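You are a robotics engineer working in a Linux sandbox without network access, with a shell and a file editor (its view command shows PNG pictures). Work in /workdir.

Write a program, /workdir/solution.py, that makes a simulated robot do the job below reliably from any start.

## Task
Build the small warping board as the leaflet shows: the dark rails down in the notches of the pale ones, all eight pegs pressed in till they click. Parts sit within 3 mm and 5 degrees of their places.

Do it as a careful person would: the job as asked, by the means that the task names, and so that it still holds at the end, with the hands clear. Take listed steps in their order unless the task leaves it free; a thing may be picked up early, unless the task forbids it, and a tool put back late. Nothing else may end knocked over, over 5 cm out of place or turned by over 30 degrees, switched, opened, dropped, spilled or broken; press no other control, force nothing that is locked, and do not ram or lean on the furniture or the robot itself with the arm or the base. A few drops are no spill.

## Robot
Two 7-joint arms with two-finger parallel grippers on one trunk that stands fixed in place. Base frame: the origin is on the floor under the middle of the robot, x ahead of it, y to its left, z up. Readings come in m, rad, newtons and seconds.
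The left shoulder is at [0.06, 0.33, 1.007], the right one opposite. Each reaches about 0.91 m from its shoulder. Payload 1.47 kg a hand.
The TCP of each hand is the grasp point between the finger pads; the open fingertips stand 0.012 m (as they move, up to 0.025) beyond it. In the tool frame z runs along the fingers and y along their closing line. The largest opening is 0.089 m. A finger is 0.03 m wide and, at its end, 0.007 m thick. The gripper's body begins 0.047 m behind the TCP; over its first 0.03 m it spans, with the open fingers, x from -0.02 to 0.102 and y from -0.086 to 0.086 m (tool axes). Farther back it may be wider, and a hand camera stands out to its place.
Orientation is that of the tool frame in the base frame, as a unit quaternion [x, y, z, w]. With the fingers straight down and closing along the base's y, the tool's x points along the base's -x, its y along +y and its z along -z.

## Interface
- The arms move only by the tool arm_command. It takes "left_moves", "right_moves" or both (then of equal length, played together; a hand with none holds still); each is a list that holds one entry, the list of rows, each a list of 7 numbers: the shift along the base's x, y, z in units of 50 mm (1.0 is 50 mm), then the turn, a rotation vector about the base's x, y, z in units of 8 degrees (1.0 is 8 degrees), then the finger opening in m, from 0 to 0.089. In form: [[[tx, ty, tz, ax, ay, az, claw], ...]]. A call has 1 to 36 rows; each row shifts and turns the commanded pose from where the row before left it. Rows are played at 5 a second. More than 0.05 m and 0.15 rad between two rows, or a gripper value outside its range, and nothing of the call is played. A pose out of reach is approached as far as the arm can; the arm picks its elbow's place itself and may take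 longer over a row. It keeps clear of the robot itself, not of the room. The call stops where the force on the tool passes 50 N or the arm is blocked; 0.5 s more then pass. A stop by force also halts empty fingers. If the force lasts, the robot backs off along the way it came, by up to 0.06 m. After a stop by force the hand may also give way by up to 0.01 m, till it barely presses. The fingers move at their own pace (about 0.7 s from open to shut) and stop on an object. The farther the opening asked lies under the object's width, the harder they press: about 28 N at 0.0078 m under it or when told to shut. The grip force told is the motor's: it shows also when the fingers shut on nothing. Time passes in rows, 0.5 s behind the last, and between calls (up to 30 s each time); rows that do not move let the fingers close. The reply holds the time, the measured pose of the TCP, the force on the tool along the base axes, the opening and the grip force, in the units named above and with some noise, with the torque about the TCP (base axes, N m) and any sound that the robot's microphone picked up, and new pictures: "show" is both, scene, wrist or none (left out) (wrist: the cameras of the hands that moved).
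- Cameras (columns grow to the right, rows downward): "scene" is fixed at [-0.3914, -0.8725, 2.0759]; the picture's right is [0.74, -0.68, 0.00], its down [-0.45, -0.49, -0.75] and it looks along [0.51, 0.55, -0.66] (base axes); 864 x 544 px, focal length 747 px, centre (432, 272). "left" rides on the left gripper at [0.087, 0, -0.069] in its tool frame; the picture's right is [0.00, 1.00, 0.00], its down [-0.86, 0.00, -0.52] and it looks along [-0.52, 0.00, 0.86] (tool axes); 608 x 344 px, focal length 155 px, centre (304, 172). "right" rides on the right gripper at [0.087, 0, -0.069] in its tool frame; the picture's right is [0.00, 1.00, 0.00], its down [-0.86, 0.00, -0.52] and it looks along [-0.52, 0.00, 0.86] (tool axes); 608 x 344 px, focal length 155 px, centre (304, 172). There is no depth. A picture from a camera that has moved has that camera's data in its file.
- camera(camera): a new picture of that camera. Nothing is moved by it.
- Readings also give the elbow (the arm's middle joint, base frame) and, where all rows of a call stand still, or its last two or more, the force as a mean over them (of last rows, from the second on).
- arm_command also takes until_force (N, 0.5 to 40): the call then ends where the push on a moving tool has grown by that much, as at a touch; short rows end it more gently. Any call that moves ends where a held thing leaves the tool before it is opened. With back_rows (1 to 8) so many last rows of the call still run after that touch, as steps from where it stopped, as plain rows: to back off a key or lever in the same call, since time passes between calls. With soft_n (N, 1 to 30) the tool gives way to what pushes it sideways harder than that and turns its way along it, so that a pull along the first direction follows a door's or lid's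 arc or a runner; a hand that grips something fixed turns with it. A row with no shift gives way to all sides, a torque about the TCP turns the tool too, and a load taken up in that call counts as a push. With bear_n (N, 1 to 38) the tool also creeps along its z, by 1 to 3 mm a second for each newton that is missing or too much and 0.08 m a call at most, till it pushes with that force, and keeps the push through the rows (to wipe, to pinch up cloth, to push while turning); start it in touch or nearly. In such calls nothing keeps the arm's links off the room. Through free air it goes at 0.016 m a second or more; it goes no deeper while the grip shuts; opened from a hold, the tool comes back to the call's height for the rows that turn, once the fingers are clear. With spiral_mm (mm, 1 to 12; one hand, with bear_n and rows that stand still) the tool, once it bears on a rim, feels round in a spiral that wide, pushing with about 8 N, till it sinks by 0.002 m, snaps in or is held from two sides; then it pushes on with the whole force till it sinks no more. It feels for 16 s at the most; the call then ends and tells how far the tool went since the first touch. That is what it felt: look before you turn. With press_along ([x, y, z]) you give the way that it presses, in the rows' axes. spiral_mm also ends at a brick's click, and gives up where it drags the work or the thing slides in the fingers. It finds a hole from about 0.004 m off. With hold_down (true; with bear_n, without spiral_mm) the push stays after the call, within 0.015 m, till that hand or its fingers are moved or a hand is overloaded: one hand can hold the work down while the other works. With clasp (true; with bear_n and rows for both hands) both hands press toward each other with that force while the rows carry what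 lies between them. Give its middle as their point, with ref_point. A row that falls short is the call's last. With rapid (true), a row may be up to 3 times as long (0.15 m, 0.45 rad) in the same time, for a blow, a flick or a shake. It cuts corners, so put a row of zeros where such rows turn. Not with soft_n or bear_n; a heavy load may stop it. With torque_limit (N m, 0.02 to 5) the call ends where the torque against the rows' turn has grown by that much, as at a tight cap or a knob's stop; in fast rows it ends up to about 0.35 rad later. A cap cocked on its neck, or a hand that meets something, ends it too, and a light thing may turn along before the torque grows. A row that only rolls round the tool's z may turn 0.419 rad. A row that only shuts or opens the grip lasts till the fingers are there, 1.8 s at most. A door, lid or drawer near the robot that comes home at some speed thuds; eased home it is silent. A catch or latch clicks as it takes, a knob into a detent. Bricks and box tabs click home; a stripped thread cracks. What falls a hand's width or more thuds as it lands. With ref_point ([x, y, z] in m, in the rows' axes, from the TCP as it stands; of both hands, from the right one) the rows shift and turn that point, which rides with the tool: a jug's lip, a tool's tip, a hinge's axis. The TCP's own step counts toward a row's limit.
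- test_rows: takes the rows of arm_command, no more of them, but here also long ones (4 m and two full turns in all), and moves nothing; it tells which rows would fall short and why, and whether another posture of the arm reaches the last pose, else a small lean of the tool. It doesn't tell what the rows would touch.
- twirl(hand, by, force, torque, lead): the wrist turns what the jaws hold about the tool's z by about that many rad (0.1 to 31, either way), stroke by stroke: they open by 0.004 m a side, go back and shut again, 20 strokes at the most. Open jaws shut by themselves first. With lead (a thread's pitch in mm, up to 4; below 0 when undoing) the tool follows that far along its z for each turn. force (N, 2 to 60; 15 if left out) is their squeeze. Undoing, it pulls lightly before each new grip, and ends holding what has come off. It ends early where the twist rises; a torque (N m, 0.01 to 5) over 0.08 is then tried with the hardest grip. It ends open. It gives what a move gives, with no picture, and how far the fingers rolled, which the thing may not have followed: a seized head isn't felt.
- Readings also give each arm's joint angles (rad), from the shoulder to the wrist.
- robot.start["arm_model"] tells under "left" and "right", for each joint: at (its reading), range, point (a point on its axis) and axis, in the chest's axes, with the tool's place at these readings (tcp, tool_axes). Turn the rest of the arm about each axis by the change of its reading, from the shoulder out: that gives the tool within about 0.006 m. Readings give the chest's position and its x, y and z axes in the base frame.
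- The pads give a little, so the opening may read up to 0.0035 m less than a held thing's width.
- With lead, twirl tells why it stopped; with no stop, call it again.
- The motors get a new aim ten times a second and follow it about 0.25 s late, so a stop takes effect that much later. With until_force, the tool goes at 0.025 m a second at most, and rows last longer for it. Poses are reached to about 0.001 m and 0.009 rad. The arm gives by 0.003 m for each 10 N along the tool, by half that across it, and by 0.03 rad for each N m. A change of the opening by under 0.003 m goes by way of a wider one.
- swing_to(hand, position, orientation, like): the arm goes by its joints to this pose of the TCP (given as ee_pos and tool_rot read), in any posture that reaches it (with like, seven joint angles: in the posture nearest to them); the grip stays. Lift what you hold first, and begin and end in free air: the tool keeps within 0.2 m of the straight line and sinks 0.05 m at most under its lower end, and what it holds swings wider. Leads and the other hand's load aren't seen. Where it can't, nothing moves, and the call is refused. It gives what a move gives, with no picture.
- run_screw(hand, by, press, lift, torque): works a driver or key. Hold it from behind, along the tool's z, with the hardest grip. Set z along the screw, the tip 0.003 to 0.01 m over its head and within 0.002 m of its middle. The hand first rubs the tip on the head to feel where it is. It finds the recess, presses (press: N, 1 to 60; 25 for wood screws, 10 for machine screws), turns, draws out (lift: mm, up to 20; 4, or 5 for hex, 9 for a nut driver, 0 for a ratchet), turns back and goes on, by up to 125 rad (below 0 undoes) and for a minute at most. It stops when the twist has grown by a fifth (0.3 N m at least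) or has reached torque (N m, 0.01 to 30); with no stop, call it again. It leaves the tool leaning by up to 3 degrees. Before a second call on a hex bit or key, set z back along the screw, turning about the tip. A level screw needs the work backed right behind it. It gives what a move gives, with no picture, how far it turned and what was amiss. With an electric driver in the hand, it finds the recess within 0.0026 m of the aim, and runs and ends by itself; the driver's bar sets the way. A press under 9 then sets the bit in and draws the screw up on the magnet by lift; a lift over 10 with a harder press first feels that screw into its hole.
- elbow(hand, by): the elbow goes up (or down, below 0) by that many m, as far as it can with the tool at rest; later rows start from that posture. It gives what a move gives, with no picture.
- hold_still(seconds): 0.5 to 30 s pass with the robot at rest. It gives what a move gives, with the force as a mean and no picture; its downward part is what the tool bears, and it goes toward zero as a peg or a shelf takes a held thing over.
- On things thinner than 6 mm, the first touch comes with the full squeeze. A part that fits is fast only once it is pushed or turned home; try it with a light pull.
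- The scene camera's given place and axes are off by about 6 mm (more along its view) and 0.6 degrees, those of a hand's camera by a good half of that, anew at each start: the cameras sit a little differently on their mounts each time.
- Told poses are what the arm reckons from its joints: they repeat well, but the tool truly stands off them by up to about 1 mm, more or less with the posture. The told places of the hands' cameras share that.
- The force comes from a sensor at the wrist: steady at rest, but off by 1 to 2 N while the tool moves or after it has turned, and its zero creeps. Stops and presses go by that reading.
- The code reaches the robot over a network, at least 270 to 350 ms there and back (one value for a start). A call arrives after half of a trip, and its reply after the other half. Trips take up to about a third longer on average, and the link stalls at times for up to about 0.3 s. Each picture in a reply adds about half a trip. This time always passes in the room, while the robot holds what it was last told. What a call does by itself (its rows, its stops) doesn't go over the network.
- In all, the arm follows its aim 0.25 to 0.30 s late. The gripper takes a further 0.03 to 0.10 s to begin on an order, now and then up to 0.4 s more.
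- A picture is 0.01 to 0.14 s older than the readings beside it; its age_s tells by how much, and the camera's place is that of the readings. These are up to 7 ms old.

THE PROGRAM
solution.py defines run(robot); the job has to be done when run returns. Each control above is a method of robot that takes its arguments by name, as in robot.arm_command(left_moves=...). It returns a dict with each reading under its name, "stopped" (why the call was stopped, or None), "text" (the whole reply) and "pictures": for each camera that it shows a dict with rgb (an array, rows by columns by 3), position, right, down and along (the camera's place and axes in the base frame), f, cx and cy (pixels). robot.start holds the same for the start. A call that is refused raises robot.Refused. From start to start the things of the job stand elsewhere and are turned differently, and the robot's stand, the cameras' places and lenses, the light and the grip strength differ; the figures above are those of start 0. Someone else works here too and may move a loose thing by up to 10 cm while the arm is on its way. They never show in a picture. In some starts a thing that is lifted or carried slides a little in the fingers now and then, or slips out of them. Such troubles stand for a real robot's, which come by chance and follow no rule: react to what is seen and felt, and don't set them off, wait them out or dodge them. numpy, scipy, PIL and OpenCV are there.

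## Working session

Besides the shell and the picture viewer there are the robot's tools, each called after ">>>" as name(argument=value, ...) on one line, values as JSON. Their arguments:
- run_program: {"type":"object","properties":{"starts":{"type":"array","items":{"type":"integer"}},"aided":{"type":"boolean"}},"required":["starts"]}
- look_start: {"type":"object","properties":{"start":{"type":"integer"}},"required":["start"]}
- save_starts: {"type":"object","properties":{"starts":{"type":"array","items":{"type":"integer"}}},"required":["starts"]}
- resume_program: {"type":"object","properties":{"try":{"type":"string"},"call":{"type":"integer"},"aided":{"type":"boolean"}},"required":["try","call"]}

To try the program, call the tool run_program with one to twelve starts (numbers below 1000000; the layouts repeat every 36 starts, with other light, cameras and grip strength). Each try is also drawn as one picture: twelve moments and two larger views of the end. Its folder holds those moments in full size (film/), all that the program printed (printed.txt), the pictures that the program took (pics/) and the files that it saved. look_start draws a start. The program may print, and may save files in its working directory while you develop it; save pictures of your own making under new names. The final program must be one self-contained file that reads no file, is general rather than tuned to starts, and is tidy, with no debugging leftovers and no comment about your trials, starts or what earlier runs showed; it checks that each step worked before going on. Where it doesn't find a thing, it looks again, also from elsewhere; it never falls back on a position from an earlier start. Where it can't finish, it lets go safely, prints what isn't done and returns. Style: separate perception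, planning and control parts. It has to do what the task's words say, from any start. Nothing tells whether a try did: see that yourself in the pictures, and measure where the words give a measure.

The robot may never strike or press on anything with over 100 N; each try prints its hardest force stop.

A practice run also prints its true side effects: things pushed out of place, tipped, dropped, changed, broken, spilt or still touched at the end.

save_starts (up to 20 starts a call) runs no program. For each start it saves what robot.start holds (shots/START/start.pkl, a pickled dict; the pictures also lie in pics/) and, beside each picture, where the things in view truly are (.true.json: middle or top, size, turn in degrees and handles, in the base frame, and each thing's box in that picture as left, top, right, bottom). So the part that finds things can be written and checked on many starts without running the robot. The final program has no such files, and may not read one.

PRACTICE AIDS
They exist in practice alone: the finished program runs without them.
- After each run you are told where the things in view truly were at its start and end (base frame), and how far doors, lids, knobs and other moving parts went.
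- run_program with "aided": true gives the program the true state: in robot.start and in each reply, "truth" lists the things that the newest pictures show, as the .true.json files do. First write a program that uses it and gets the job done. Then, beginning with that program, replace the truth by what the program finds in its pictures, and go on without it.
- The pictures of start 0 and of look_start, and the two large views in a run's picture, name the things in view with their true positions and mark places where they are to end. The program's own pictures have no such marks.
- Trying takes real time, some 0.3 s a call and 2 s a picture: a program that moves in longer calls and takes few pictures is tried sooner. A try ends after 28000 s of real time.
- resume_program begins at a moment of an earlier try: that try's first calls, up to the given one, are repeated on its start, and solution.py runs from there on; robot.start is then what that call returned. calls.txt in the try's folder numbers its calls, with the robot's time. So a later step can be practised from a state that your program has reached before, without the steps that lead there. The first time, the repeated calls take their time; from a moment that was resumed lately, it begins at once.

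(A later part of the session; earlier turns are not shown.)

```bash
        """Poses that lead to the goal as low as is safe: up, across and down."""
        space = Space(self.bench)
        load = self.bench.load if self.bench.load and self.bench.load.hand == hand else None

        def room(tool):
            free = min(space.hand_clearance(tool, opening), 0.012 + self.reach.slack(hand, tool))
            if load:
                held = Body(load.body.kind, tool @ load.pose)
                free = min(free, space.body_clearance(held.kind, held.pose),
                           held.corners()[:, 2].min() - space.table_z)
            return free

        def least_room(way, enough):
            least = 1.0
            for a, b in zip(way, way[1:]):
                length = np.linalg.norm(b.p - a.p) + 0.15 * np.linalg.norm(rotation_vector(b.R @ a.R.T))
                for share in np.linspace(0, 1, int(length / 0.012) + 2):
                    least = min(least, room(a.toward(b, share)))
                    if least <= enough:
                        return least
            return least

        outward = self.reach.outward(hand, (start.p + goal.p) / 2)
        turn = wrap(tool_yaw(goal) - outward) - wrap(tool_yaw(start) - outward)
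        best = (-np.inf, None)
        for height in np.arange(min(start.p[2], goal.p[2]), max(start.p[2], goal.p[2]) + 0.16, 0.012):
            up, over = (pose.at_height(max(pose.p[2], height)) for pose in (start, goal))
            middle = up.turned(turn / 2 * UP).toward(over.turned(-turn / 2 * UP), 0.5)
            for detour in (0, -0.04, 0.04, -0.09):
                way = [up, middle.shifted(detour * heading(outward)), over]
                free = least_room(way, best[0] + 0.001)
                if free > best[0] + 0.001:
                    best = (free, way if detour or abs(turn) > 2.5 else way[::2])
                if best[0] > 0.009:
                    return [pose for pose in best[1] if min(np.linalg.norm(pose.p - end.p)
                                                           for end in (start, goal)) > 1e-6
                            or pose is way[1]] + [goal]
        return best[1] + [goal]

    # ---- the site -----------------------------------------------------------

    def margin_on_table(self, area):
        extent = np.abs(area.pose.R[:2, :2]) @ area.half_size
        low, high = self.bench.table_limits
        return min((area.pose.p[:2] - extent - low).min(), (high - area.pose.p[:2] - extent).min())

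    def gap_to_fixtures(self, area):
        fixtures = [footprint("stand", self.bench.stand.pose)] + [self.bench.leaflet] * bool(self.bench.leaflet)
        return min(gap_between(area, fixture) for fixture in fixtures)

    def sits_in(self, rail, slot, tolerance):
        return self.bench.lies_flat(rail) and offset_from(rail, slot) < tolerance

    def crossings(self):
        """The two places of dark rails across the pale rails' notches, as those lie now."""
        first, second = (joints("pale", rail.pose) for rail in self.bench.of_kind("pale"))
        if (first[1] - first[0]) @ (second[1] - second[0]) < 0:
            second = second[::-1]
        return [Pose.level((a + b) / 2, bearing(b - a)) for a, b in zip(first, second)]

    def joined_rails(self):
        """The dark rails that lie in the notches of both pale rails."""
        return [rail for rail in self.bench.of_kind("dark")
                if any(self.sits_in(rail, slot, 0.003) for slot in self.crossings())]

    def _strain(self, points):
        """For each hand and point, a cost that grows as the arm has to stretch."""
        radii = np.array([self.reach.radius(hand, np.array(points)) for hand in SIDE])
        return (np.maximum(radii - 0.72, 0) / 0.1) ** 2 + 20 * (radii > 0.845)

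    def _site_cost(self, site):
        area = Area(site, BOARD_HALF_SIZE)
        margin, gap = self.margin_on_table(area), self.gap_to_fixtures(area)
        if margin < 0.006 or gap < 0.012:
            return np.inf
        cost = 2 * ramp(margin, 0.05, 0) + ramp(gap, 0.04, 0)
        holes = site([(x * sx, NOTCH_AT["dark"] * sy, 0) for x in (NOTCH_AT["pale"], INNER_HOLE_AT)
                      for sx in (-1, 1) for sy in (-1, 1)])
        sockets = self.bench.stand.pose([(x, y, 0) for x, y in STAND_SOCKETS])
        strain = np.maximum(self._strain(sockets)[:, :, None], self._strain(holes)[:, None]).min(0)
        cost += 0.6 * strain[linear_sum_assignment(strain)].sum()
        places = slots(site, "pale")
        cost += sum(1.5 * (max(min(self.reach.radius(hand, slot.p) for hand in SIDE) - 0.70, 0) / 0.05) ** 2
                    for slot in places)
        cost += sum(1.5 for rail in self.bench.of_kind("pale")
                    if not any(self.sits_in(rail, slot, 0.001) for slot in places))
        cost += sum(1.5 for rail in self.bench.of_kind("dark")
                    if gap_between(area, footprint("dark", rail.pose)) < 0.008)
        return cost

    def choose_site(self):
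        """The place for the board that needs few moves and little stretching, or None."""
        pales = self.bench.of_kind("pale")
        sites = [slot for rail in pales if self.bench.lies_flat(rail) for slot in slots(rail.pose, "pale")]
        for site in sites:
            if all(any(self.sits_in(rail, slot, 0.012) for slot in slots(site, "pale")) for rail in pales):
                if np.isfinite(self._site_cost(site)):
                    return site
        near = self.bench.table_limits[0, 0]
        sites += [Pose.level((x, y, self.bench.rail_z), yaw * DEG)
                  for x in np.arange(near + 0.118, near + 0.22, 0.012)
                  for y in np.arange(-0.3, 0.3, 0.02) for yaw in (90, 80, 100, 70, 110)]
        costs = np.array([self._site_cost(site) for site in sites])
        for index in np.argsort(costs)[:np.isfinite(costs).sum()]:
            if all(self._can_reach(kind, slot) for kind in RAIL_LENGTH for slot in slots(sites[index], kind)):
                return sites[index]
        return None

    # ---- rails --------------------------------------------------------------

    @staticmethod
    def rail_grips(farthest=0.075):
        """(cost, tool in the rail's frame) for the ways to hold a rail by its sides."""
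        for lean, along, yaw in itertools.product((0, 15, 30, 42), np.arange(-3, 4) * 0.025, (0, np.pi)):
            if abs(along) < farthest + 1e-6:
                lowest = FINGER_TIP * np.cos(lean * DEG) + 0.015 * np.sin(lean * DEG)
                yield ((lean / 22) ** 2 + (along / 0.025) ** 2,
                       tool_pose((along, 0, lowest + 0.002 - RAIL_HEIGHT / 2), yaw, lean * DEG))

    def _can_reach(self, kind, pose):
        return any(self.reach.slack(hand, pose @ grip) > 0.008
                   for _, grip in self.rail_grips(0.05 if kind == "pale" else 0.025) for hand in SIDE)

    def _tool_cost(self, space, hand, tool, opening):
        slack = self.reach.slack(hand, tool)
        if slack < 0 or (free := space.hand_clearance(tool, opening)) < 0.002:
            return np.inf
        twist = wrap(tool_yaw(tool) - self.reach.outward(hand, tool.p))
        return 2 * ramp(slack, 0.03, 0) + 4 * ramp(free, 0.010, 0) + 0.25 * twist ** 2

    def _pickups(self, rail, pose):
        """(cost, hand, grip) for the ways to take the rail if it lay at that pose."""
        if self.bench.holds(rail) and pose is rail.pose:
            return [(0, self.bench.load.hand, self.bench.load.pose.inverse())]
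        space = Space(self.bench, [rail])
        options = [(cost + self._tool_cost(space, hand, pose @ grip, RAIL_OPENING), hand, grip)
                   for cost, grip in self.rail_grips() for hand in SIDE]
        return [option for option in options if np.isfinite(option[0])]

    def _direct_move(self, rail, pickups, slot, joins, space):
        """(cost, move) that takes the rail to the slot in one grip."""
        options = [(cost + self._tool_cost(space, hand, target @ grip, RAIL_OPENING)
                    + 0.5 * abs(wrap(target.yaw - rail.pose.yaw)), RailMove(rail, hand, grip, target, joins))
                   for cost, hand, grip in pickups for target in (slot, reversed_rail(slot))]
        return min(options, key=lambda option: option[0], default=(np.inf, None))

    def _park(self, rail, site, slot):
        """A move to a free place beside the site, from where one grip leads to the slot."""
        pickups = self._pickups(rail, rail.pose)
        if not pickups:
            return self._drag(rail)
        others = [footprint(body.kind, body.pose) for body in self.bench.resting if body is not rail]
        others.append(Area(site, BOARD_HALF_SIZE))
        places = [Pose.level((x, y, self.bench.rail_z), yaw) for x, y in lattice(*self.bench.table_limits, 0.025)
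                  for yaw in np.arange(6) * np.pi / 6]
        places.sort(key=lambda place: np.linalg.norm(place.p - rail.pose.p) + np.linalg.norm(place.p - slot.p)
                    + 0.1 * abs(wrap(place.yaw - slot.yaw, np.pi)) + 0.3 * self._strain([place.p]).min())
        space, later = Space(self.bench, [rail]), Space(self.bench, self.bench.rails)
        for place in places:
            area = footprint(rail.kind, place)
            if (self.margin_on_table(area) > 0.01 and self.gap_to_fixtures(area) > 0.02
                    and all(gap_between(area, other) > 0.02 for other in others)):
                cost, move = self._direct_move(rail, pickups, place, False, space)
                if np.isfinite(cost) and np.isfinite(
                        self._direct_move(rail, self._pickups(rail, place), slot, False, later)[0]):
                    return move
        return None

    def _drag(self, rail):
        """A pull with the fingertips on a rail that no hand can grip, to where one can."""
        space, touches = Space(self.bench, [rail]), []
        for hand, along, lean in itertools.product(SIDE, (0, -0.02, 0.02, -0.055, 0.055, -0.088, 0.088), (25, 45)):
            spot = rail.pose((along, 0, RAIL_HEIGHT / 2))
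            tool = tool_pose(spot, self.reach.outward(hand, spot), lean * DEG)
            tool = tool.shifted(-tool.R @ (-0.014, 0, FINGER_TIP))
            touches.append((self._tool_cost(space, hand, tool, 0) + (along / 0.04) ** 2, hand, tool))
        cost, hand, tool = min(touches, key=lambda touch: touch[0])
        options = []
        for length, angle in itertools.product((0.04, 0.08, 0.12), np.arange(12) * np.pi / 6):
            shift = length * heading(angle)
            place = rail.pose.shifted(shift)
            area = footprint(rail.kind, place)
            if (np.isfinite(cost + self._tool_cost(space, hand, tool.shifted(shift), 0))
                    and self.margin_on_table(area) > -0.001 and self.gap_to_fixtures(area) > 0.015):
                bumps = sum(space.body_clearance(rail.kind, rail.pose.shifted(share * shift)) < 0.003
                            for share in (0.33, 0.67, 1))
                grip_cost = min([option[0] for option in self._pickups(rail, place)], default=30)
                options.append((grip_cost + 10 * bumps + 20 * self.reach.radius(hand, place.p), shift))
        if not options:
            return None
        return RailDrag(rail, hand, rail.pose.inverse() @ tool, min(options, key=lambda option: option[0])[1])

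    def _fill(self, site, rails, places, joins):
        """The step that brings one of the rails to one of the places, or clears the way for it."""
        options = []
        for rail in [rail for rail in rails if self.bench.holds(rail)] or rails:
            pickups, space = self._pickups(rail, rail.pose), Space(self.bench, [rail])
            for slot in places:
                in_way = [other for other in self.bench.rails if other is not rail
                          and (rail.kind, other.kind) != ("dark", "pale")
                          and gap_between(footprint(rail.kind, slot), footprint(other.kind, other.pose)) < 0.008]
                cost, move = self._direct_move(rail, pickups, slot, joins, space)
                cost = min(cost, 50) + 100 * len(in_way) + 10 * np.linalg.norm(slot.p - rail.pose.p)
                options.append((cost, move if cost < 50 else None, rail, slot, in_way))
        for _, move, rail, slot, in_way in sorted(options, key=lambda option: option[0]):
            if in_way and not self.bench.holds(rail):
                rail = in_way[0]
                slot = min(slots(site, rail.kind), key=lambda place: np.linalg.norm(place.p - rail.pose.p))
            step = move or self._park(rail, site, slot)
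            if step:
                return step
        return None

    def rail_step(self, tolerance):
        """The next step toward the frame, if the pale rails may be that far out of line."""
        joined, pales = self.joined_rails(), self.bench.of_kind("pale")
        site = Pose.level((pales[0].pose.p + pales[1].pose.p) / 2, pales[0].pose.yaw) if joined else self.choose_site()
        if site is None:
            return None
        rails = [] if joined else [rail for rail in pales
                                   if not any(self.sits_in(rail, slot, tolerance) for slot in slots(site, "pale"))]
        if rails:
            places = [slot for slot in slots(site, "pale")
                      if not any(self.sits_in(rail, slot, tolerance) for rail in pales)]
        else:
            rails = [rail for rail in self.bench.of_kind("dark") if rail not in joined]
            places = [slot for slot in self.crossings() if not any(self.sits_in(rail, slot, 0.003) for rail in joined)]
        if self.bench.load and self.bench.load.body not in rails:
            held = self.bench.load.body
            return self._park(held, site, slots(site, held.kind)[0])
        return self._fill(site, rails, places, joins=rails != pales)

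    def joint_target(self, rail, rough):
        """The exact place near a rough one where the rail fits the pale rails as they lie now."""
        if rail.kind == "dark":
            places = self.crossings()
        else:
            other = next(pale for pale in self.bench.of_kind("pale") if pale is not rail)
            places = [other.pose @ Pose((0, sign * 2 * NOTCH_AT["dark"], 0)) for sign in (1, -1)]
        place = min(places, key=lambda pose: np.linalg.norm(pose.p - rough.p))
        return place if place.R[:, 0] @ rough.R[:, 0] > 0 else reversed_rail(place)

    # ---- pegs ---------------------------------------------------------------

    def open_holes(self):
        """The holes without a peg; those at the corners come first."""
        holes = [Hole(rail, sign * x) for kind, x in (("dark", NOTCH_AT["dark"]), ("pale", INNER_HOLE_AT))
                 for rail in self.bench.of_kind(kind) for sign in (-1, 1)]
        return [hole for hole in holes
                if not any(abs(hole.rail.pose.local(peg.pose.p)[0] - hole.x) < 0.01
                           for peg in self.bench.with_pegs(hole.rail)[1:])]

    def best_yaw(self, space, hand, tool, axis_point):
        """(cost, tool) after the best turn of the tool about an upright axis."""
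        straight = self.reach.outward(hand, axis_point) - tool_yaw(tool)
        tools = [tool.turned((straight + turn * DEG) * UP, axis_point) for turn in range(-90, 91, 10)]
        return min(((self._tool_cost(space, hand, turned, PEG_OPENING), turned) for turned in tools),
                   key=lambda option: option[0])

    def peg_step(self):
        """The next peg and its hole, such that the pegs left can still reach the holes left."""
        holes = self.open_holes()
        pegs = self.bench.with_pegs(self.bench.stand)[1:]
        if not pegs:
            return None
        tips = [hole_mouth(hole) - TENON_LENGTH * UP for hole in holes]
        strain = np.maximum(self._strain([peg.pose.p for peg in pegs])[:, :, None], self._strain(tips)[:, None])
        board = np.mean([rail.pose.p for rail in self.bench.rails], 0)
        options = []
        for (h, hand), (i, peg), (j, hole) in itertools.product(enumerate(SIDE), enumerate(pegs), enumerate(holes)):
            if hole.rail.kind == holes[0].rail.kind:
                rest = np.delete(np.delete(strain.min(0), i, 0), j, 1)
                cost = (strain[h, i, j] + rest[linear_sum_assignment(rest)].sum()
                        + 8 * np.linalg.norm(peg.pose.p - board) - 3 * np.linalg.norm(tips[j] - self.bench.stand.pose.p)
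                        + 2 * self.reach.radius(hand, peg.pose.p))
                options.append((cost, hand, peg, hole, tips[j]))
        best = (np.inf, None)
        for cost, hand, peg, hole, tip in sorted(options, key=lambda option: option[0]):
            if cost + 2 > best[0]:
                break
            space = Space(self.bench, [peg])
            for lean in PEG_LEANS:
                total = cost + 2 * lean + sum(self.best_yaw(space, hand, peg_tool(point, 0, lean), point)[0]
                                              for point in (peg.pose.p, tip))
                if total < best[0]:
                    best = (total, PegMove(peg, hand, lean, hole))
        return best[1]


E
cat > src/60_job.py <<'E'
# =============================================================================
# The job
# =============================================================================

LOOK_DOWN = 31 * DEG  # the lean at which a hand's camera looks straight down


class Job:
    """Looks, plans one step, carries it out and checks it, until the board is built."""

    def __init__(self, robot):
        self.arms = {hand: Arm(robot, hand) for hand in SIDE}
        self.bench = Bench()
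        self.reach = Reach(robot.start)
        self.planner = Planner(self.bench, self.reach)

    # ---- looking ------------------------------------------------------------

    def station(self, hand):
        """Where a hand overlooks the table and is out of the other's way."""
        return tool_pose(self.reach.shoulder[hand] + (0.43, -0.03 * SIDE[hand], 0.04), 0, LOOK_DOWN)

    def view(self, arm):
        picture = arm.picture()
        return self.bench.view(arm.hand, picture, arm.told)

    def unfold(self):
        """Brings each hand in from its side, and turns its camera outward the way its wrist allows."""
        for hand, arm in self.arms.items():
            station = self.station(hand)
            height = max(arm.pose.p[2], station.p[2])
            inward = Pose((arm.pose.p[0] * 0.7 + station.p[0] * 0.3, station.p[1], height), arm.pose.R)
            half_turn = -SIDE[hand] * arm.reply[f"{hand}_joint angles"][6] / 2
            arm.move(inward, Pose(station.p, arm.pose.R).turned(half_turn * UP), station)

    def get_acquainted(self):
        """Finds everything, and calibrates the hand cameras on the rails."""
        for attempt in range(4):
            for hand, arm in self.arms.items():
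                arm.move(self.station(hand).shifted(attempt * np.array([0.02, -0.03 * SIDE[hand], 0])),
                         rest=3, show="wrist")
            overview = [self.view(arm) for arm in self.arms.values()]
            if not self.bench.discover(overview):
                continue
            middle = np.mean([rail.pose.p for rail in self.bench.of_kind("pale")], 0)
            views = list(overview)
            for hand, arm in self.arms.items():
                y = SIDE[hand] * np.clip(SIDE[hand] * middle[1], 0.0, 0.1)
                spot = (0.61, y, self.bench.table_z + 0.16)
                for yaw, lean in ((80, 0), (-20, 0), (-120, 0), (-35, 35)):
                    arm.move(tool_pose(spot, SIDE[hand] * yaw * DEG, lean * DEG), rest=3, show="wrist")
                    views.append(self.view(arm))
                arm.move(self.station(hand))
            if self.bench.calibrate(views):
                self.bench.track(overview)
                self.bench.measure_surroundings(overview)
                return True
        return False

    def look(self, arm, *needed):
        """Brings the bench up to date with a picture in which the needed things have to show."""
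        view = self.view(arm)
        agreement = self.bench.track([view])
        arm.correct(view.told_tool, view.tool)
        for body in needed:
            if agreement[body].share < CONFIRMED:
                raise Setback(f"a {body.kind} part is not where it was expected")

    def take_stock(self):
        """Withdraws both hands and finds again whatever has moved."""
        for arm in self.arms.values():
            self.withdraw(arm)
        views = [self.view(arm) for arm in self.arms.values()]
        lost = self.bench.missing(self.bench.track(views))
        if lost:
            self.bench.search(views, lost)
            self.bench.track(views)

    # ---- moving about -------------------------------------------------------

    def withdraw(self, arm):
        station = self.station(arm.hand)
        if np.linalg.norm(arm.pose.p - station.p) > 0.01:
            arm.move(*self.planner.route(arm.hand, arm.pose, station, arm.gap))

    def travel(self, arm, goal):
        """Takes a hand to a pose from where it is to look."""
        for other in self.arms.values():
            if other is not arm:
                self.withdraw(other)
        way = self.planner.route(arm.hand, arm.pose, goal, arm.gap)
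        arm.move(*way, pace=STEADY if self.bench.load else FAST, rest=3, show="wrist")

    def grasp(self, arm, body, tool, width):
        """Lowers the open fingers around a body and closes them."""
        arm.move(tool.at_height(arm.pose.p[2]))
        if arm.feel(tool, 6):
            raise Setback("the fingers met something on the way down")
        arm.set_opening(0.0)
        if abs(arm.gap - width) > 0.004:
            arm.set_opening(width + 0.016)
            raise Setback(f"the fingers missed a {body.kind} part")
        in_hand = arm.pose.inverse() @ body.pose
        body.holder = None
        self.bench.load = Load(arm.hand, body, in_hand)

    def release(self, arm, opening):
        load, self.bench.load = self.bench.load, None
        load.body.pose = arm.pose @ load.pose
        arm.set_opening(opening)

    # ---- rails --------------------------------------------------------------

    def drag_rail(self, step):
        arm = self.arms[step.hand]
        arm.set_opening(0.0)
        self.travel(arm, (step.rail.pose @ step.touch).raised(0.03))
        self.look(arm, step.rail)
        touch = step.rail.pose @ step.touch
        if not arm.feel(touch.raised(-0.008), 4):
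            raise Setback("the fingertips found no rail to pull")
        pressing = arm.pose.raised(-0.004)
        arm.push(pressing, pressing.shifted(step.shift))
        arm.move(arm.pose.raised(0.04))
        self.take_stock()

    def move_rail(self, step):
        arm, rail = self.arms[step.hand], step.rail
        if not self.bench.holds(rail):
            arm.set_opening(RAIL_OPENING)
            self.travel(arm, (rail.pose @ step.grip).raised(0.04))
            self.look(arm, rail)
            self.grasp(arm, rail, rail.pose @ step.grip, RAIL_WIDTH)
        target = step.target
        goal = target @ self.bench.load.pose.inverse()
        self.travel(arm, goal.raised(0.045).shifted(-0.03 * (rail.kind == "dark") * heading(tool_yaw(goal))))
        self.look(arm, rail, *(self.bench.of_kind("pale") if step.joins else ()))
        if step.joins:
            target = self.planner.joint_target(rail, target)
        goal = target @ self.bench.load.pose.inverse()
        if step.joins and rail.kind == "dark":
            self.seat_rail(arm, goal)
        else:
            self.lay_rail(arm, goal, precisely=step.joins)
        self.release(arm, RAIL_OPENING)
        self.bench.lay_flat(rail)
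        arm.move(arm.pose.raised(0.07), rest=3, show="wrist")
        self.look(arm, rail)

    def lay_rail(self, arm, goal, precisely):
        arm.move(goal.raised(0.03))
        if arm.feel(goal.raised(0.001), 5) and arm.pose.p[2] > goal.p[2] + 0.003:
            raise Setback("the rail met something above the table")
        if precisely:
            arm.settle(goal.raised(0.001), joints("pale", self.bench.load.pose), 0.0002)

    def seat_rail(self, arm, goal):
        ends = joints("dark", self.bench.load.pose)
        arm.move(goal.raised(0.035))
        height = 0.020
        for attempt in range(12):
            arm.move(goal.raised(height + 0.002))
            arm.settle(goal.raised(height + 0.002), ends, 0.0003)
            arm.feel(goal.raised(-0.003), 5)
            height = arm.pose.p[2] - goal.p[2]
            if height < 0.0015:
                return
        raise Setback("a dark rail does not go down into the notches")

    def build_frame(self):
        for attempt in range(12):
            if len(self.planner.joined_rails()) == 2:
                return True
            step = self.planner.rail_step(tolerance=0.001)
            if step is None:
                return False
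            try:
                (self.drag_rail if isinstance(step, RailDrag) else self.move_rail)(step)
            except Setback as setback:
                print("setback:", setback)
                self.take_stock()
        return False

    # ---- pegs ---------------------------------------------------------------

    def upright_tool(self, tool, tip):
        """The tool pose nearest to the given one that holds the peg upright with its tip there."""
        axis = (tool @ self.bench.load.pose).R[:, 2]
        tool = tool.turned(unit(np.cross(axis, UP)) * np.arccos(np.clip(axis[2], -1, 1)))
        return tool.shifted(tip - tool(self.bench.load.pose.p))

    def move_peg(self, step):
        arm, peg = self.arms[step.hand], step.peg
        space = Space(self.bench, [peg])
        tool = self.planner.best_yaw(space, arm.hand, peg_tool(peg.pose.p, 0, step.lean), peg.pose.p)[1]
        arm.set_opening(PEG_OPENING)
        self.travel(arm, tool.raised(0.05))
        self.look(arm, peg)
        self.grasp(arm, peg, peg_tool(peg.pose.p, tool_yaw(tool), step.lean), 2 * PEG_RADIUS)
        arm.move(arm.pose.raised(TENON_LENGTH + 0.012), pace=2 * SLOW)
        seat = hole_mouth(step.hole) - TENON_LENGTH * UP
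        goal = self.planner.best_yaw(space, arm.hand, self.upright_tool(arm.pose, seat), seat)[1]
        self.travel(arm, goal.raised(TENON_LENGTH + 0.025))
        self.look(arm, peg, step.hole.rail)
        goal = self.upright_tool(goal, hole_mouth(step.hole) - TENON_LENGTH * UP)
        arm.move(goal.raised(TENON_LENGTH + 0.004))
        arm.feel(goal, 8)
        clicked = arm.clicked
        if arm.pose.p[2] > goal.p[2] + 0.013:
            raise Setback("a peg missed its hole")
        for depth in (0.008, 0.013, 0.018):
            if not clicked:
                arm.push(goal.raised(-depth))
                clicked = arm.clicked
        arm.push(goal)
        if not clicked:
            raise Setback("a peg did not click")
        self.release(arm, PEG_OPENING)
        peg.pose, peg.holder = Pose(hole_mouth(step.hole) - TENON_LENGTH * UP), step.hole.rail
        arm.move(arm.pose.raised(0.05))

    def set_pegs(self):
        while self.planner.open_holes():
            step = self.planner.peg_step()
            if step is None:
                return False
            self.move_peg(step)
        return True

    def run(self):
        self.unfold()
        done = self.get_acquainted() and self.build_frame() and self.set_pegs()
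        self.take_stock()
        print("done" if done else "not done")


def run(robot):
    Job(robot).run()
E
cat > src/90_debug.py <<'E'


# ---- development recorder (not part of the final program) ----
import pickle as _pk, traceback as _tb, time as _tm
np.set_printoptions(precision=1, suppress=True, linewidth=250)
_LOG = []; _REC = []; _ST = {'t': 0, 'n': 0, 'truth': None}
def _log(*a): _LOG.append(f"[{_ST['n']} {_ST['t']}] " + ' '.join(str(x) for x in a))
class _Proxy:
    def __init__(s, r): s._r = r; s.start = r.start; s.Refused = r.Refused; _REC.append(('start', {}, {**r.start, 'pictures': dict(r.start.get('pictures', {}))}))
    def __getattr__(s, n):
        def call(**kw):
            r = getattr(s._r, n)(**kw); _REC.append((n, kw, {**r, 'pictures': dict(r.get('pictures', {}))}))
            _ST['n'] += 1; _ST['t'] = r.get('time', _ST['t'])
            if r.get('truth'): _ST['truth'] = r['truth']
            if r.get('stopped') and 'as much as was asked' not in r['stopped']: _log('STOPPED', r['stopped'])
            if r.get('heard'): _log('heard', r['heard'])
            ex = {k: v for k, v in r.items() if not k.startswith(('left_', 'right_', 'chest', 'left joints', 'right joints')) and k not in ('stopped', 'text', 'time', 'truth', 'pictures', 'heard')}
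            if ex: _log('EXTRA', ex)
            return r
        return call
def _ps(p): return f"{p.p*1000}y{p.yaw/DEG:.1f}"
def _ts(p): return f"{p.p*1000}y{tool_yaw(p)/DEG:.0f}l{np.arcsin(p.R[2,0])/DEG:.0f}"
def _fmt(x):
    if isinstance(x, Pose): return _ts(x) if x.R[2, 2] < -0.2 else _ps(x)
    if isinstance(x, Body): return x.kind + (_ps(x.pose) if x.kind != 'peg' else f"{x.pose.p*1000}ax{x.pose.R[:,2]*10}")
    if isinstance(x, Arm): return x.hand
    if isinstance(x, tuple) and hasattr(x, '_fields'): return type(x).__name__ + '(' + ' '.join(_fmt(v) for v in x) + ')'
    if isinstance(x, (list, tuple)): return '[' + ' '.join(_fmt(v) for v in x) + ']'
    if isinstance(x, np.ndarray): return str(x * 1000).replace('\n', '')
    if isinstance(x, float): return f'{x:.4f}'
    return str(x) if not isinstance(x, View) else 'V'
def _wrap(cls, name, before=None, after=None):
    if not hasattr(cls, name): return
    f = getattr(cls, name)
    def g(self, *a, **k):
        c = before(self, *a, **k) if before else None
        t = _tm.process_time(); r = f(self, *a, **k); _ST['dt'] = _tm.process_time() - t
        if after: after(self, r, c, *a, **k)
        return r
    setattr(cls, name, g)
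def _after_track(b, r, old, views, *a, **k):
    s = ' '.join(f"{x.kind[:2]}{'*' if b.holds(x) else ''}{int(g.share*100)}/{g.expected}" for x, g in r.items())
    _log(f"  track {_ST['dt']:.1f}s", s, 'play', (views[0].tool.p - views[0].told_tool.p) * 1000)
    if b.load and old:
        d = old.pose.inverse() @ b.load.pose
        _log('  load moved', d.p * 1000, 'deg', rotation_vector(d.R) / DEG, 'in tool', b.load.pose.p * 1000)
    if not any(p.holder in b.rails for p in b.pegs):
        A, B = b.of_kind('pale'); j = A.pose.local(joints('pale', B.pose)); j = j[np.argsort(j[:, 0])]
        if abs(abs(j[0, 1]) - .144) < .01 and abs(j[0, 2]) < .001: _log('  pales: shear %.2f spacing %.2f %.2f' % (j[:, 0].mean() * 1000, *(np.abs(j[:, 1]) * 1000 - 144)))
_wrap(Bench, 'track', lambda b, *a, **k: b.load, _after_track)
for _c, _ns in ((Planner, 'rail_step peg_step choose_site'), (Bench, 'discover calibrate search _search_rail _search_peg')):
    for _n in _ns.split(): _wrap(_c, _n, None, lambda s, r, c, *a, _n=_n, **k: _log(_n, f"{_ST['dt']:.1f}s", _fmt(r)))
_wrap(Bench, 'measure_surroundings', None, lambda b, r, c, *a: _log('table', round(b.table_z, 4), _fmt(b.table_limits), _fmt(b.leaflet), _fmt(b.rails), _fmt(b.stand), [(c.mount.p * 1000, round(float(c.zoom), 4)) for c in b.calibration.values()]))
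_wrap(Arm, 'feel', None, lambda a, r, c, goal, *x, **k: _log('  feel', r, 'off', (a.pose.p - goal.p) * 1000, 'F', a.force))
_wrap(Arm, 'push', None, lambda a, r, c, *g, **k: _log('  push off', (a.pose.p - g[-1].p) * 1000, 'z %.1f' % (a.pose.p[2] * 1000), 'F', a.force))
_wrap(Arm, 'settle', lambda *a, **k: _ST['n'], lambda a, r, c, goal, pts, *x, **k: _log('  settle', _ST['n'] - c, _fmt(a.pose(pts) - goal(pts))))
_wrap(Job, 'take_stock', lambda *a, **k: _log('TAKE STOCK'))
_si = Setback.__init__
def _sinit(s, *a): _si(s, *a); _log('SETBACK', *a)
Setback.__init__ = _sinit
_run = run
def run(robot):
    try: _run(_Proxy(robot))
    except Exception: _log(_tb.format_exc()); print('CRASH', _tb.format_exc()[-300:])
    finally:
        if not getattr(robot, 'start', {}).get('replay'):
            open('log.txt', 'w').write('\n'.join(_LOG) + '\n'); _pk.dump(_REC, open('rec.pkl', 'wb'))
E
./build.sh dbg; cat > t_plan.py <<'E'
# dry run of the planner on the true layouts
import sys,time
sys.path.insert(0,'/workdir')
import solution as S
from solution import *
from common import load
def bench_of(s):
    d,th=load(s); b=Bench(); b.table_z=.74
    b.rails=[Body(t['name'].split()[1],Pose.level(t['centre'],t['yaw']*DEG)) for t in th if 'rail' in t['name']]
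    pg=[t for t in th if t['name']=='board peg']; c=np.mean([t['centre'] for t in pg],0)
    b.stand=Body('stand',Pose.level((c[0],c[1],.7525),(pg[0]['yaw']+90)*DEG))
    b.pegs=[Body('peg',Pose((*t['centre'][:2],.747)),b.stand) for t in pg]
    # table edge from the start pictures
    v=b.view('right',d['pictures']['right'],Pose((.7,-.1,1)))
    lay=TopMap.layer([v],'table',.74); xs=TopMap.X[:,0]; ys=TopMap.Y[0]
    near=xs[np.argmax(lay[:,np.abs(ys-d['right_ee_pos'][1])<.06].mean(1)>.5)]
    right=ys[np.argmax(lay[(xs>near+.005)&(xs<near+.03)].mean(0)>.5)]
    co=np.vstack([x.corners() for x in b.bodies]).max(0)
    b.table_limits=np.array([(near,right),(max(co[0],near+.35),co[1]+.02)])
    b.leaflet=Area(Pose((near+.44,right+.63,.74)),np.array([.1,.23]))
    return d,b
def dry(s,verbose=False):
    d,b=bench_of(s); P=Planner(b,Reach(d)); out=[]; t0=time.time()
    for k in range(12):
        if len(P.joined_rails())==2: break
        st=P.rail_step(.001)
        if verbose: print(S._fmt(st))
        if st is None: out.append('NONE'); break
        if isinstance(st,RailDrag): st.rail.pose=st.rail.pose.shifted(st.shift); out.append(f'DRAG{st.rail.kind[0]}{st.hand[0]}')
        else:
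            b.load=Load(st.hand,st.rail,st.grip.inverse()); w=P.route(st.hand,st.rail.pose@st.grip,(st.target@st.grip).raised(.045),.036); b.load=None
            st.rail.pose=st.target; out.append(f"{st.rail.kind[0]}{'J' if st.joins else '-'}{st.hand[0]}{np.arcsin(st.grip.R[2,0])/DEG:.0f}/{abs(st.grip.p[0])*1000:.0f}"+('^' if max(p.p[2] for p in w)>.84 else ''))
    c=np.mean([r.pose.p for r in b.rails],0); out.append(f'| {c[0]:.3f} {c[1]:.2f} {wrap(b.of_kind("pale")[0].pose.yaw-np.pi/2,np.pi)/DEG:.0f} edge {b.table_limits[0,0]:.3f} |')
    while len(P.joined_rails())==2 and P.open_holes():
        st=P.peg_step()
        if st is None: out.append('NONE'); break
        sp=Space(b,[st.peg]); tip=hole_mouth(st.hole)-TENON_LENGTH*UP
        a,g=(P.best_yaw(sp,st.hand,peg_tool(q,0,st.lean),q)[1] for q in (st.peg.pose.p,tip))
        b.load=Load(st.hand,st.peg,a.inverse()@st.peg.pose); w=P.route(st.hand,a.raised(.03),g.raised(.043),.017); b.load=None
        st.peg.pose,st.peg.holder=Pose(tip),st.hole.rail; out.append(f'{st.hand[0]}{st.lean/DEG:.0f}'+('^' if max(p.p[2] for p in w)>.9 else ''))
    print(s,' '.join(out),f'{time.time()-t0:.0f}s',flush=True)
if __name__=='__main__':
    for s in (map(int,sys.argv[1:]) if len(sys.argv)>1 else range(36)): dry(s,len(sys.argv)>1)
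E
OMP_NUM_THREADS=1 timeout 570 python3 t_plan.py
```

```text
0 p-r15/0 pJl30/25 dJr15/0 dJr42/25 | 0.680 0.10 0 edge 0.550 | l25 l15 l15 l15 l15 l15 l15 l15 3s
1 pJl15/0 dJr0/0 dJr15/0 | 0.662 -0.07 5 edge 0.500 | l15 r15 l15 l15 l15 l35 l25 l15 2s
2 p-r0/0 pJl15/0 dJr15/0 dJr30/25 | 0.654 0.08 0 edge 0.500 | l15 l25 l15 l15 l15 l15 l15 l15 2s
3 pJl0/0 dJr0/0 DRAGdr dJr15/0 | 0.679 -0.05 15 edge 0.503 | l25 r25 l15 l15 l15 l35 l15 l15^ 3s
4 p-r0/25 pJr42/25 d-r0/75 dJr0/0 DRAGdr dJr15/25 | 0.678 -0.12 0 edge 0.548 | l25 r15 l25 l15^ r25 l15 l35 l15^ 3s
5 pJr0/0 dJr0/0 dJr15/0 | 0.654 -0.00 -3 edge 0.503 | l15 l35 l15 l15 l15 l25 l15 l15 2s
6 p-r0/0 pJr15/0 dJr0/0 dJr0/0 | 0.652 -0.10 0 edge 0.498 | l15 r35 l15 l15 l15 l35 l15 l25 2s
7 p-r0/0 pJl15/0 dJr0/0 dJr30/25 | 0.661 0.10 0 edge 0.495 | l15 l15 l15 l15 l15 l15 l15 l15 2s
8 pJr30/0 dJr0/0 dJr15/0 | 0.682 -0.09 -1 edge 0.503 | l25 r15 l25 l15 l15 r35 l35 l15 2s
9 pJl30/0 dJr0/0 dJr15/0 | 0.670 -0.05 7 edge 0.500 | l15 r35 l15 l15 l15 l35 l15^ l15 3s
10 p-r15/0 pJr0/0 dJr0/0 d-l30/50 dJl30/25 | 0.613 0.00 0 edge 0.495 | l15 l25 l15 l15 l15 l15 l15 l15 3s
11 d-r0/0 p-l15/0 pJl30/25 dJr0/0 dJr15/25 | 0.652 -0.06 0 edge 0.498 | l15 r15 l15 l15 l15 l25 l15 l15^ 4s
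12 p-l15/0 DRAGpl pJl30/0 dJr0/0 dJr30/25 | 0.666 0.04 0 edge 0.548 | l25 l15 l15 l15 l15 l15 l15 l15 3s
13 p-r0/0 pJl30/0 dJr0/0 dJr15/0 | 0.652 -0.04 0 edge 0.498 | l15 r25 l15 l15 l25 l15 l15 l15^ 3s
14 p-r0/0 pJl30/50 dJr0/0 dJr15/25 | 0.649 0.02 0 edge 0.495 | l15 l25 l15 l15 l15 l15 l15 l15 3s
15 p-r0/0 pJr30/0 dJr15/0 dJr30/0 | 0.649 0.04 0 edge 0.495 | l25 l15 l15 l15 l15 l15 l15 l15 3s
16 pJl15/0 dJr15/0 dJr30/0 | 0.652 0.05 3 edge 0.498 | l15 l25 l15 l15 l15 l15 l15 l15 2s
17 pJr0/0 dJr0/0 dJr15/0 | 0.631 -0.11 -3 edge 0.503 | r25 l15 l15 l15 l15 l35 l15 l25 2s
18 pJl30/0 dJr0/0 dJr15/0 | 0.651 0.01 3 edge 0.498 | l15 l35 l15 l15 l15 l15 l15 l15 2s
19 pJl30/0 dJr0/25 dJr15/0 | 0.634 -0.01 -2 edge 0.503 | l15 l25 l15 l15 l15 l15 l15 l15^ 2s
20 p-l15/0 pJr0/0 dJr0/0 dJr30/25 | 0.654 0.08 -0 edge 0.500 | l25 l15 l15 l15 l15 l15 l15 l15 2s
21 pJl15/0 dJr0/0 dJr30/25 | 0.647 0.09 0 edge 0.498 | l15 l15 l15 l15 l15 l15 l15 l15 2s
22 p-r0/0 pJr42/75 dJr0/0 dJr30/0 | 0.666 0.04 0 edge 0.548 | l15 l25 l15 l15 l15 l15 l15 l15 2s
23 d-r15/25 pJl30/25 dJr0/0 dJr15/25 | 0.651 -0.10 6 edge 0.495 | r15 l25 l15 l15 l15 r15 l25 l15 3s
24 pJr30/0 dJr0/0 dJr15/0 | 0.666 -0.02 2 edge 0.500 | l15 r25 l15 l15 l15 l25 l15 l15 2s
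25 pJl0/0 dJr15/25 dJl15/25 | 0.682 0.11 5 edge 0.498 | l25 l15 l15 l15 l15 l15 l15 l15 2s
26 p-r0/0 pJl30/0 dJr0/0 dJr30/0 | 0.666 0.02 0 edge 0.548 | l15 l35 l15 l15 l15 l25 l15 l15 2s
27 pJl0/0 dJr0/0 dJr15/0 | 0.676 -0.05 -5 edge 0.493 | l15 r15 l15 l15 l35 l15 l25 l15 2s
28 p-r0/0 pJl30/25 dJr15/0 dJr15/0 | 0.649 -0.02 0 edge 0.495 | l15 r25 l15 l15 l25 l15 l15 l15^ 3s
29 p-l0/0 d-r0/0 pJr42/0 dJr0/0 dJr15/0 | 0.652 -0.08 0 edge 0.498 | l15 r15 l15 l15 l35 l15 l25 l15^ 4s
30 pJl0/0 dJr0/0 dJr15/0 | 0.673 -0.04 6 edge 0.498 | l15 r25 l15 l15 l35 l15 l15 l15 2s
31 p-l0/0 pJr30/50 dJr0/0 dJr30/0 | 0.654 0.04 0 edge 0.500 | l15 l25 l15 l15 l15 l15 l15 l15 3s
32 p-l0/0 pJr0/0 dJr0/0 dJr30/25 | 0.625 -0.06 0 edge 0.495 | l15 l35 l15 l15 l15 l25 l15 l15 3s
33 pJl0/0 dJr15/0 d-r30/0 dJl30/25 | 0.684 0.13 1 edge 0.550 | l25 l15 l15 l15 l15 l15 l15 l15 3s
34 p-l15/0 NONE | 0.686 -0.23 0 edge 0.548 | 1s
35 pJl15/0 dJr0/0 dJr15/0 | 0.652 -0.14 0 edge 0.500 | r15 l25 l15 l15 l15 r25 l35 l15 3s
```

```bash
cd /workdir/dev; ls -la . src; wc -l src/*; cat build.sh; cat src/00_head.py src/10_geometry.py
```

```text
.:
total 4044
drwxr-xr-x 3 agent agent    4096 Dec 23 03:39 .
drwxr-xr-x 7 agent agent    4096 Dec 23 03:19 ..
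-rw-r--r-- 1 agent agent  790257 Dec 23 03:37 a.png
-rwxr-xr-x 1 agent agent     242 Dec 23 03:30 build.sh
-rw-r--r-- 1 agent agent     864 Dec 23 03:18 common.py
-rw-r--r-- 1 agent agent 3215320 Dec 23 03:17 m1.png
-rw-r--r-- 1 agent agent     632 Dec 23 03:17 mont.py
-rw-r--r-- 1 agent agent   72839 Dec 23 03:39 sol.py
drwxr-xr-x 2 agent agent    4096 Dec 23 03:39 src
-rw-r--r-- 1 agent agent    2704 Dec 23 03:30 t_cal.py
-rw-r--r-- 1 agent agent    2399 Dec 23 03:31 t_cal2.py
-rw-r--r-- 1 agent agent    1044 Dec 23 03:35 t_fing.py
-rw-r--r-- 1 agent agent    2826 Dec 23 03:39 t_plan.py
-rw-r--r-- 1 agent agent    3288 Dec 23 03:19 x1.py
-rw-r--r-- 1 agent agent    2713 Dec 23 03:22 x2.py
-rw-r--r-- 1 agent agent    1037 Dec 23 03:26 x3.py
-rw-r--r-- 1 agent agent    1287 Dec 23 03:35 x4.py
-rw-r--r-- 1 agent agent    2119 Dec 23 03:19 xlib.py

src:
total 104
drwxr-xr-x 2 agent agent  4096 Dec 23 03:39 .
drwxr-xr-x 3 agent agent  4096 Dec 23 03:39 ..
-rw-r--r-- 1 agent agent   410 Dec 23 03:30 00_head.py
-rw-r--r-- 1 agent agent  4884 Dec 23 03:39 10_geometry.py
-rw-r--r-- 1 agent agent 17901 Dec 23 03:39 20_vision.py
-rw-r--r-- 1 agent agent 10989 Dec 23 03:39 30_bench.py
-rw-r--r-- 1 agent agent 23643 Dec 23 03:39 40_plan.py
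-rw-r--r-- 1 agent agent  4640 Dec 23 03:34 50_control.py
-rw-r--r-- 1 agent agent 10372 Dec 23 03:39 60_job.py
-rw-r--r-- 1 agent agent  4567 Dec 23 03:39 90_debug.py
   13 src/00_head.py
  142 src/10_geometry.py
  355 src/20_vision.py
  214 src/30_bench.py
  445 src/40_plan.py
  111 src/50_control.py
  238 src/60_job.py
   67 src/90_debug.py
 1585 total
#!/bin/bash
# concatenates the sources; "dbg" appends the recorder
cd /workdir/dev
cat src/[0-8]*.py > sol.py
if [ "$1" == "dbg" ]; then cat sol.py src/90_debug.py > ../solution.py; elif [ "$1" == "final" ]; then cp sol.py ../solution.py; fi
"""Builds the small warping board: two pale rails, two dark rails, eight pegs.

The file has five parts: geometry, perception, planning, control, and the job
that ties them together. Lengths are in metres and angles in radians.
"""
import itertools
from collections import namedtuple

import cv2
import numpy as np
from scipy.optimize import linear_sum_assignment
from scipy.spatial.transform import Rotation

# =============================================================================
# Geometry: poses and the shapes of the kit
# =============================================================================

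UP = np.array([0.0, 0.0, 1.0])
DEG = np.pi / 180
SIDE = {"left": 1, "right": -1}
WIDEST_OPENING = 0.089

RAIL_WIDTH, RAIL_HEIGHT, NOTCH_WIDTH, HOLE_RADIUS = 0.036, 0.020, 0.0368, 0.0057
RAIL_LENGTH = {"pale": 0.300, "dark": 0.216}
NOTCH_AT = {"pale": 0.114, "dark": 0.072}
INNER_HOLE_AT = 0.038
PEG_LENGTH, PEG_RADIUS, TENON_LENGTH, TENON_RADIUS = 0.093, 0.0085, 0.018, 0.0053
STAND_SIZE = np.array([0.200, 0.100, 0.025])
STAND_SOCKETS = [(x, y) for x in (-0.075, -0.025, 0.025, 0.075) for y in (-0.03, 0.03)]

# A peg's frame lies at its tip, with z toward its head: (radius, from z, to z).
PEG_CYLINDERS = [(TENON_RADIUS, 0.0025, TENON_LENGTH), (PEG_RADIUS, TENON_LENGTH, PEG_LENGTH)]


def unit(v):
    return v / np.maximum(np.linalg.norm(v, axis=-1, keepdims=True), 1e-12)


def heading(angle):
    return np.array([np.cos(angle), np.sin(angle), 0.0])


def bearing(v):
    return float(np.arctan2(v[1], v[0]))


def wrap(angle, period=2 * np.pi):
    return (angle + period / 2) % period - period / 2


def rotation(vector):
    return Rotation.from_rotvec(vector).as_matrix()


def rotation_vector(matrix):
    return Rotation.from_matrix(matrix).as_rotvec()


def ramp(x, zero_at, one_at):
    return np.clip((x - zero_at) / (one_at - zero_at), 0, 1)


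class Pose:
    """A place p and axes R (as columns). Poses are never changed in place."""

    def __init__(self, p=(0, 0, 0), R=None):
        self.p = np.array(p, float)
        self.R = np.eye(3) if R is None else np.array(R, float)

    @staticmethod
    def level(p, yaw):
        c, s = np.cos(yaw), np.sin(yaw)
        return Pose(p, [[c, -s, 0], [s, c, 0], [0, 0, 1]])

    @property
    def yaw(self):
        return bearing(self.R[:, 0])

    def __call__(self, points):
        return np.asarray(points, float) @ self.R.T + self.p

    def local(self, points):
        return (np.asarray(points, float) - self.p) @ self.R

    def __matmul__(self, other):
        return Pose(self(other.p), self.R @ other.R)

    def inverse(self):
        return Pose(-self.R.T @ self.p, self.R.T)

    def shifted(self, shift):
        return Pose(self.p + shift, self.R)

    def raised(self, by):
        return self.shifted(by * UP)

    def at_height(self, z):
        return self.raised(z - self.p[2])

    def turned(self, vector, about=None):
        about = self.p if about is None else about
        turn = rotation(vector)
        return Pose(about + turn @ (self.p - about), turn @ self.R)

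    def toward(self, other, share):
        turn = rotation_vector(other.R @ self.R.T)
        return self.turned(share * turn).shifted(share * (other.p - self.p))


def tool_pose(p, yaw, lean=0.0):
    """A hand that points down, with its camera toward yaw and its fingers leaning that way."""
    x = np.cos(lean) * heading(yaw) + np.sin(lean) * UP
    z = np.sin(lean) * heading(yaw) - np.cos(lean) * UP
    return Pose(p, np.stack([x, heading(yaw - np.pi / 2), z], 1))


def rail_outline(kind):
    """Corners (x, z) of a rail's side; pale notches open upward, dark ones downward."""
    end, top = RAIL_LENGTH[kind] / 2, RAIL_HEIGHT / 2
    inner, outer = NOTCH_AT[kind] - NOTCH_WIDTH / 2, NOTCH_AT[kind] + NOTCH_WIDTH / 2
    half = [(end, -top), (end, top), (outer, top), (outer, 0), (inner, 0), (inner, top)]
    corners = np.array(half + [(-x, z) for x, z in reversed(half)])
    return corners * (1, 1 if kind == "pale" else -1)


def rail_boxes(kind):
    """The rail as boxes, each given by two opposite corners."""
    (end, back), (_, face), (outer, _), _, (inner, _) = rail_outline(kind)[:5]
    spans = [(-end, end, back), (-end, -outer, face), (-inner, inner, face), (outer, end, face)]
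    return np.array([[(a, -RAIL_WIDTH / 2, 0), (b, RAIL_WIDTH / 2, z)] for a, b, z in spans])


def rail_holes(kind):
    """Middles of the holes' upper rims."""
    top = RAIL_HEIGHT / 2
    holes = [(NOTCH_AT[kind], top)] if kind == "dark" else [(NOTCH_AT[kind], 0), (INNER_HOLE_AT, top)]
    return np.array([(sign * x, 0, z) for x, z in holes for sign in (-1, 1)])


BOXES = {"pale": rail_boxes("pale"), "dark": rail_boxes("dark"),
         "stand": np.array([[-STAND_SIZE / 2, STAND_SIZE / 2]])}
BOUNDS = {kind: np.array([boxes.min((0, 1)), boxes.max((0, 1))]) for kind, boxes in BOXES.items()}
BOUNDS["peg"] = np.array([(-PEG_RADIUS, -PEG_RADIUS, 0), (PEG_RADIUS, PEG_RADIUS, PEG_LENGTH)])


class Body:
    """A rail ("pale", "dark"), the "stand", or a "peg", which may stand in one of those."""

    def __init__(self, kind, pose, holder=None):
        self.kind, self.pose, self.holder = kind, pose, holder

    def corners(self):
        return self.pose(list(itertools.product(*BOUNDS[self.kind].T)))
```

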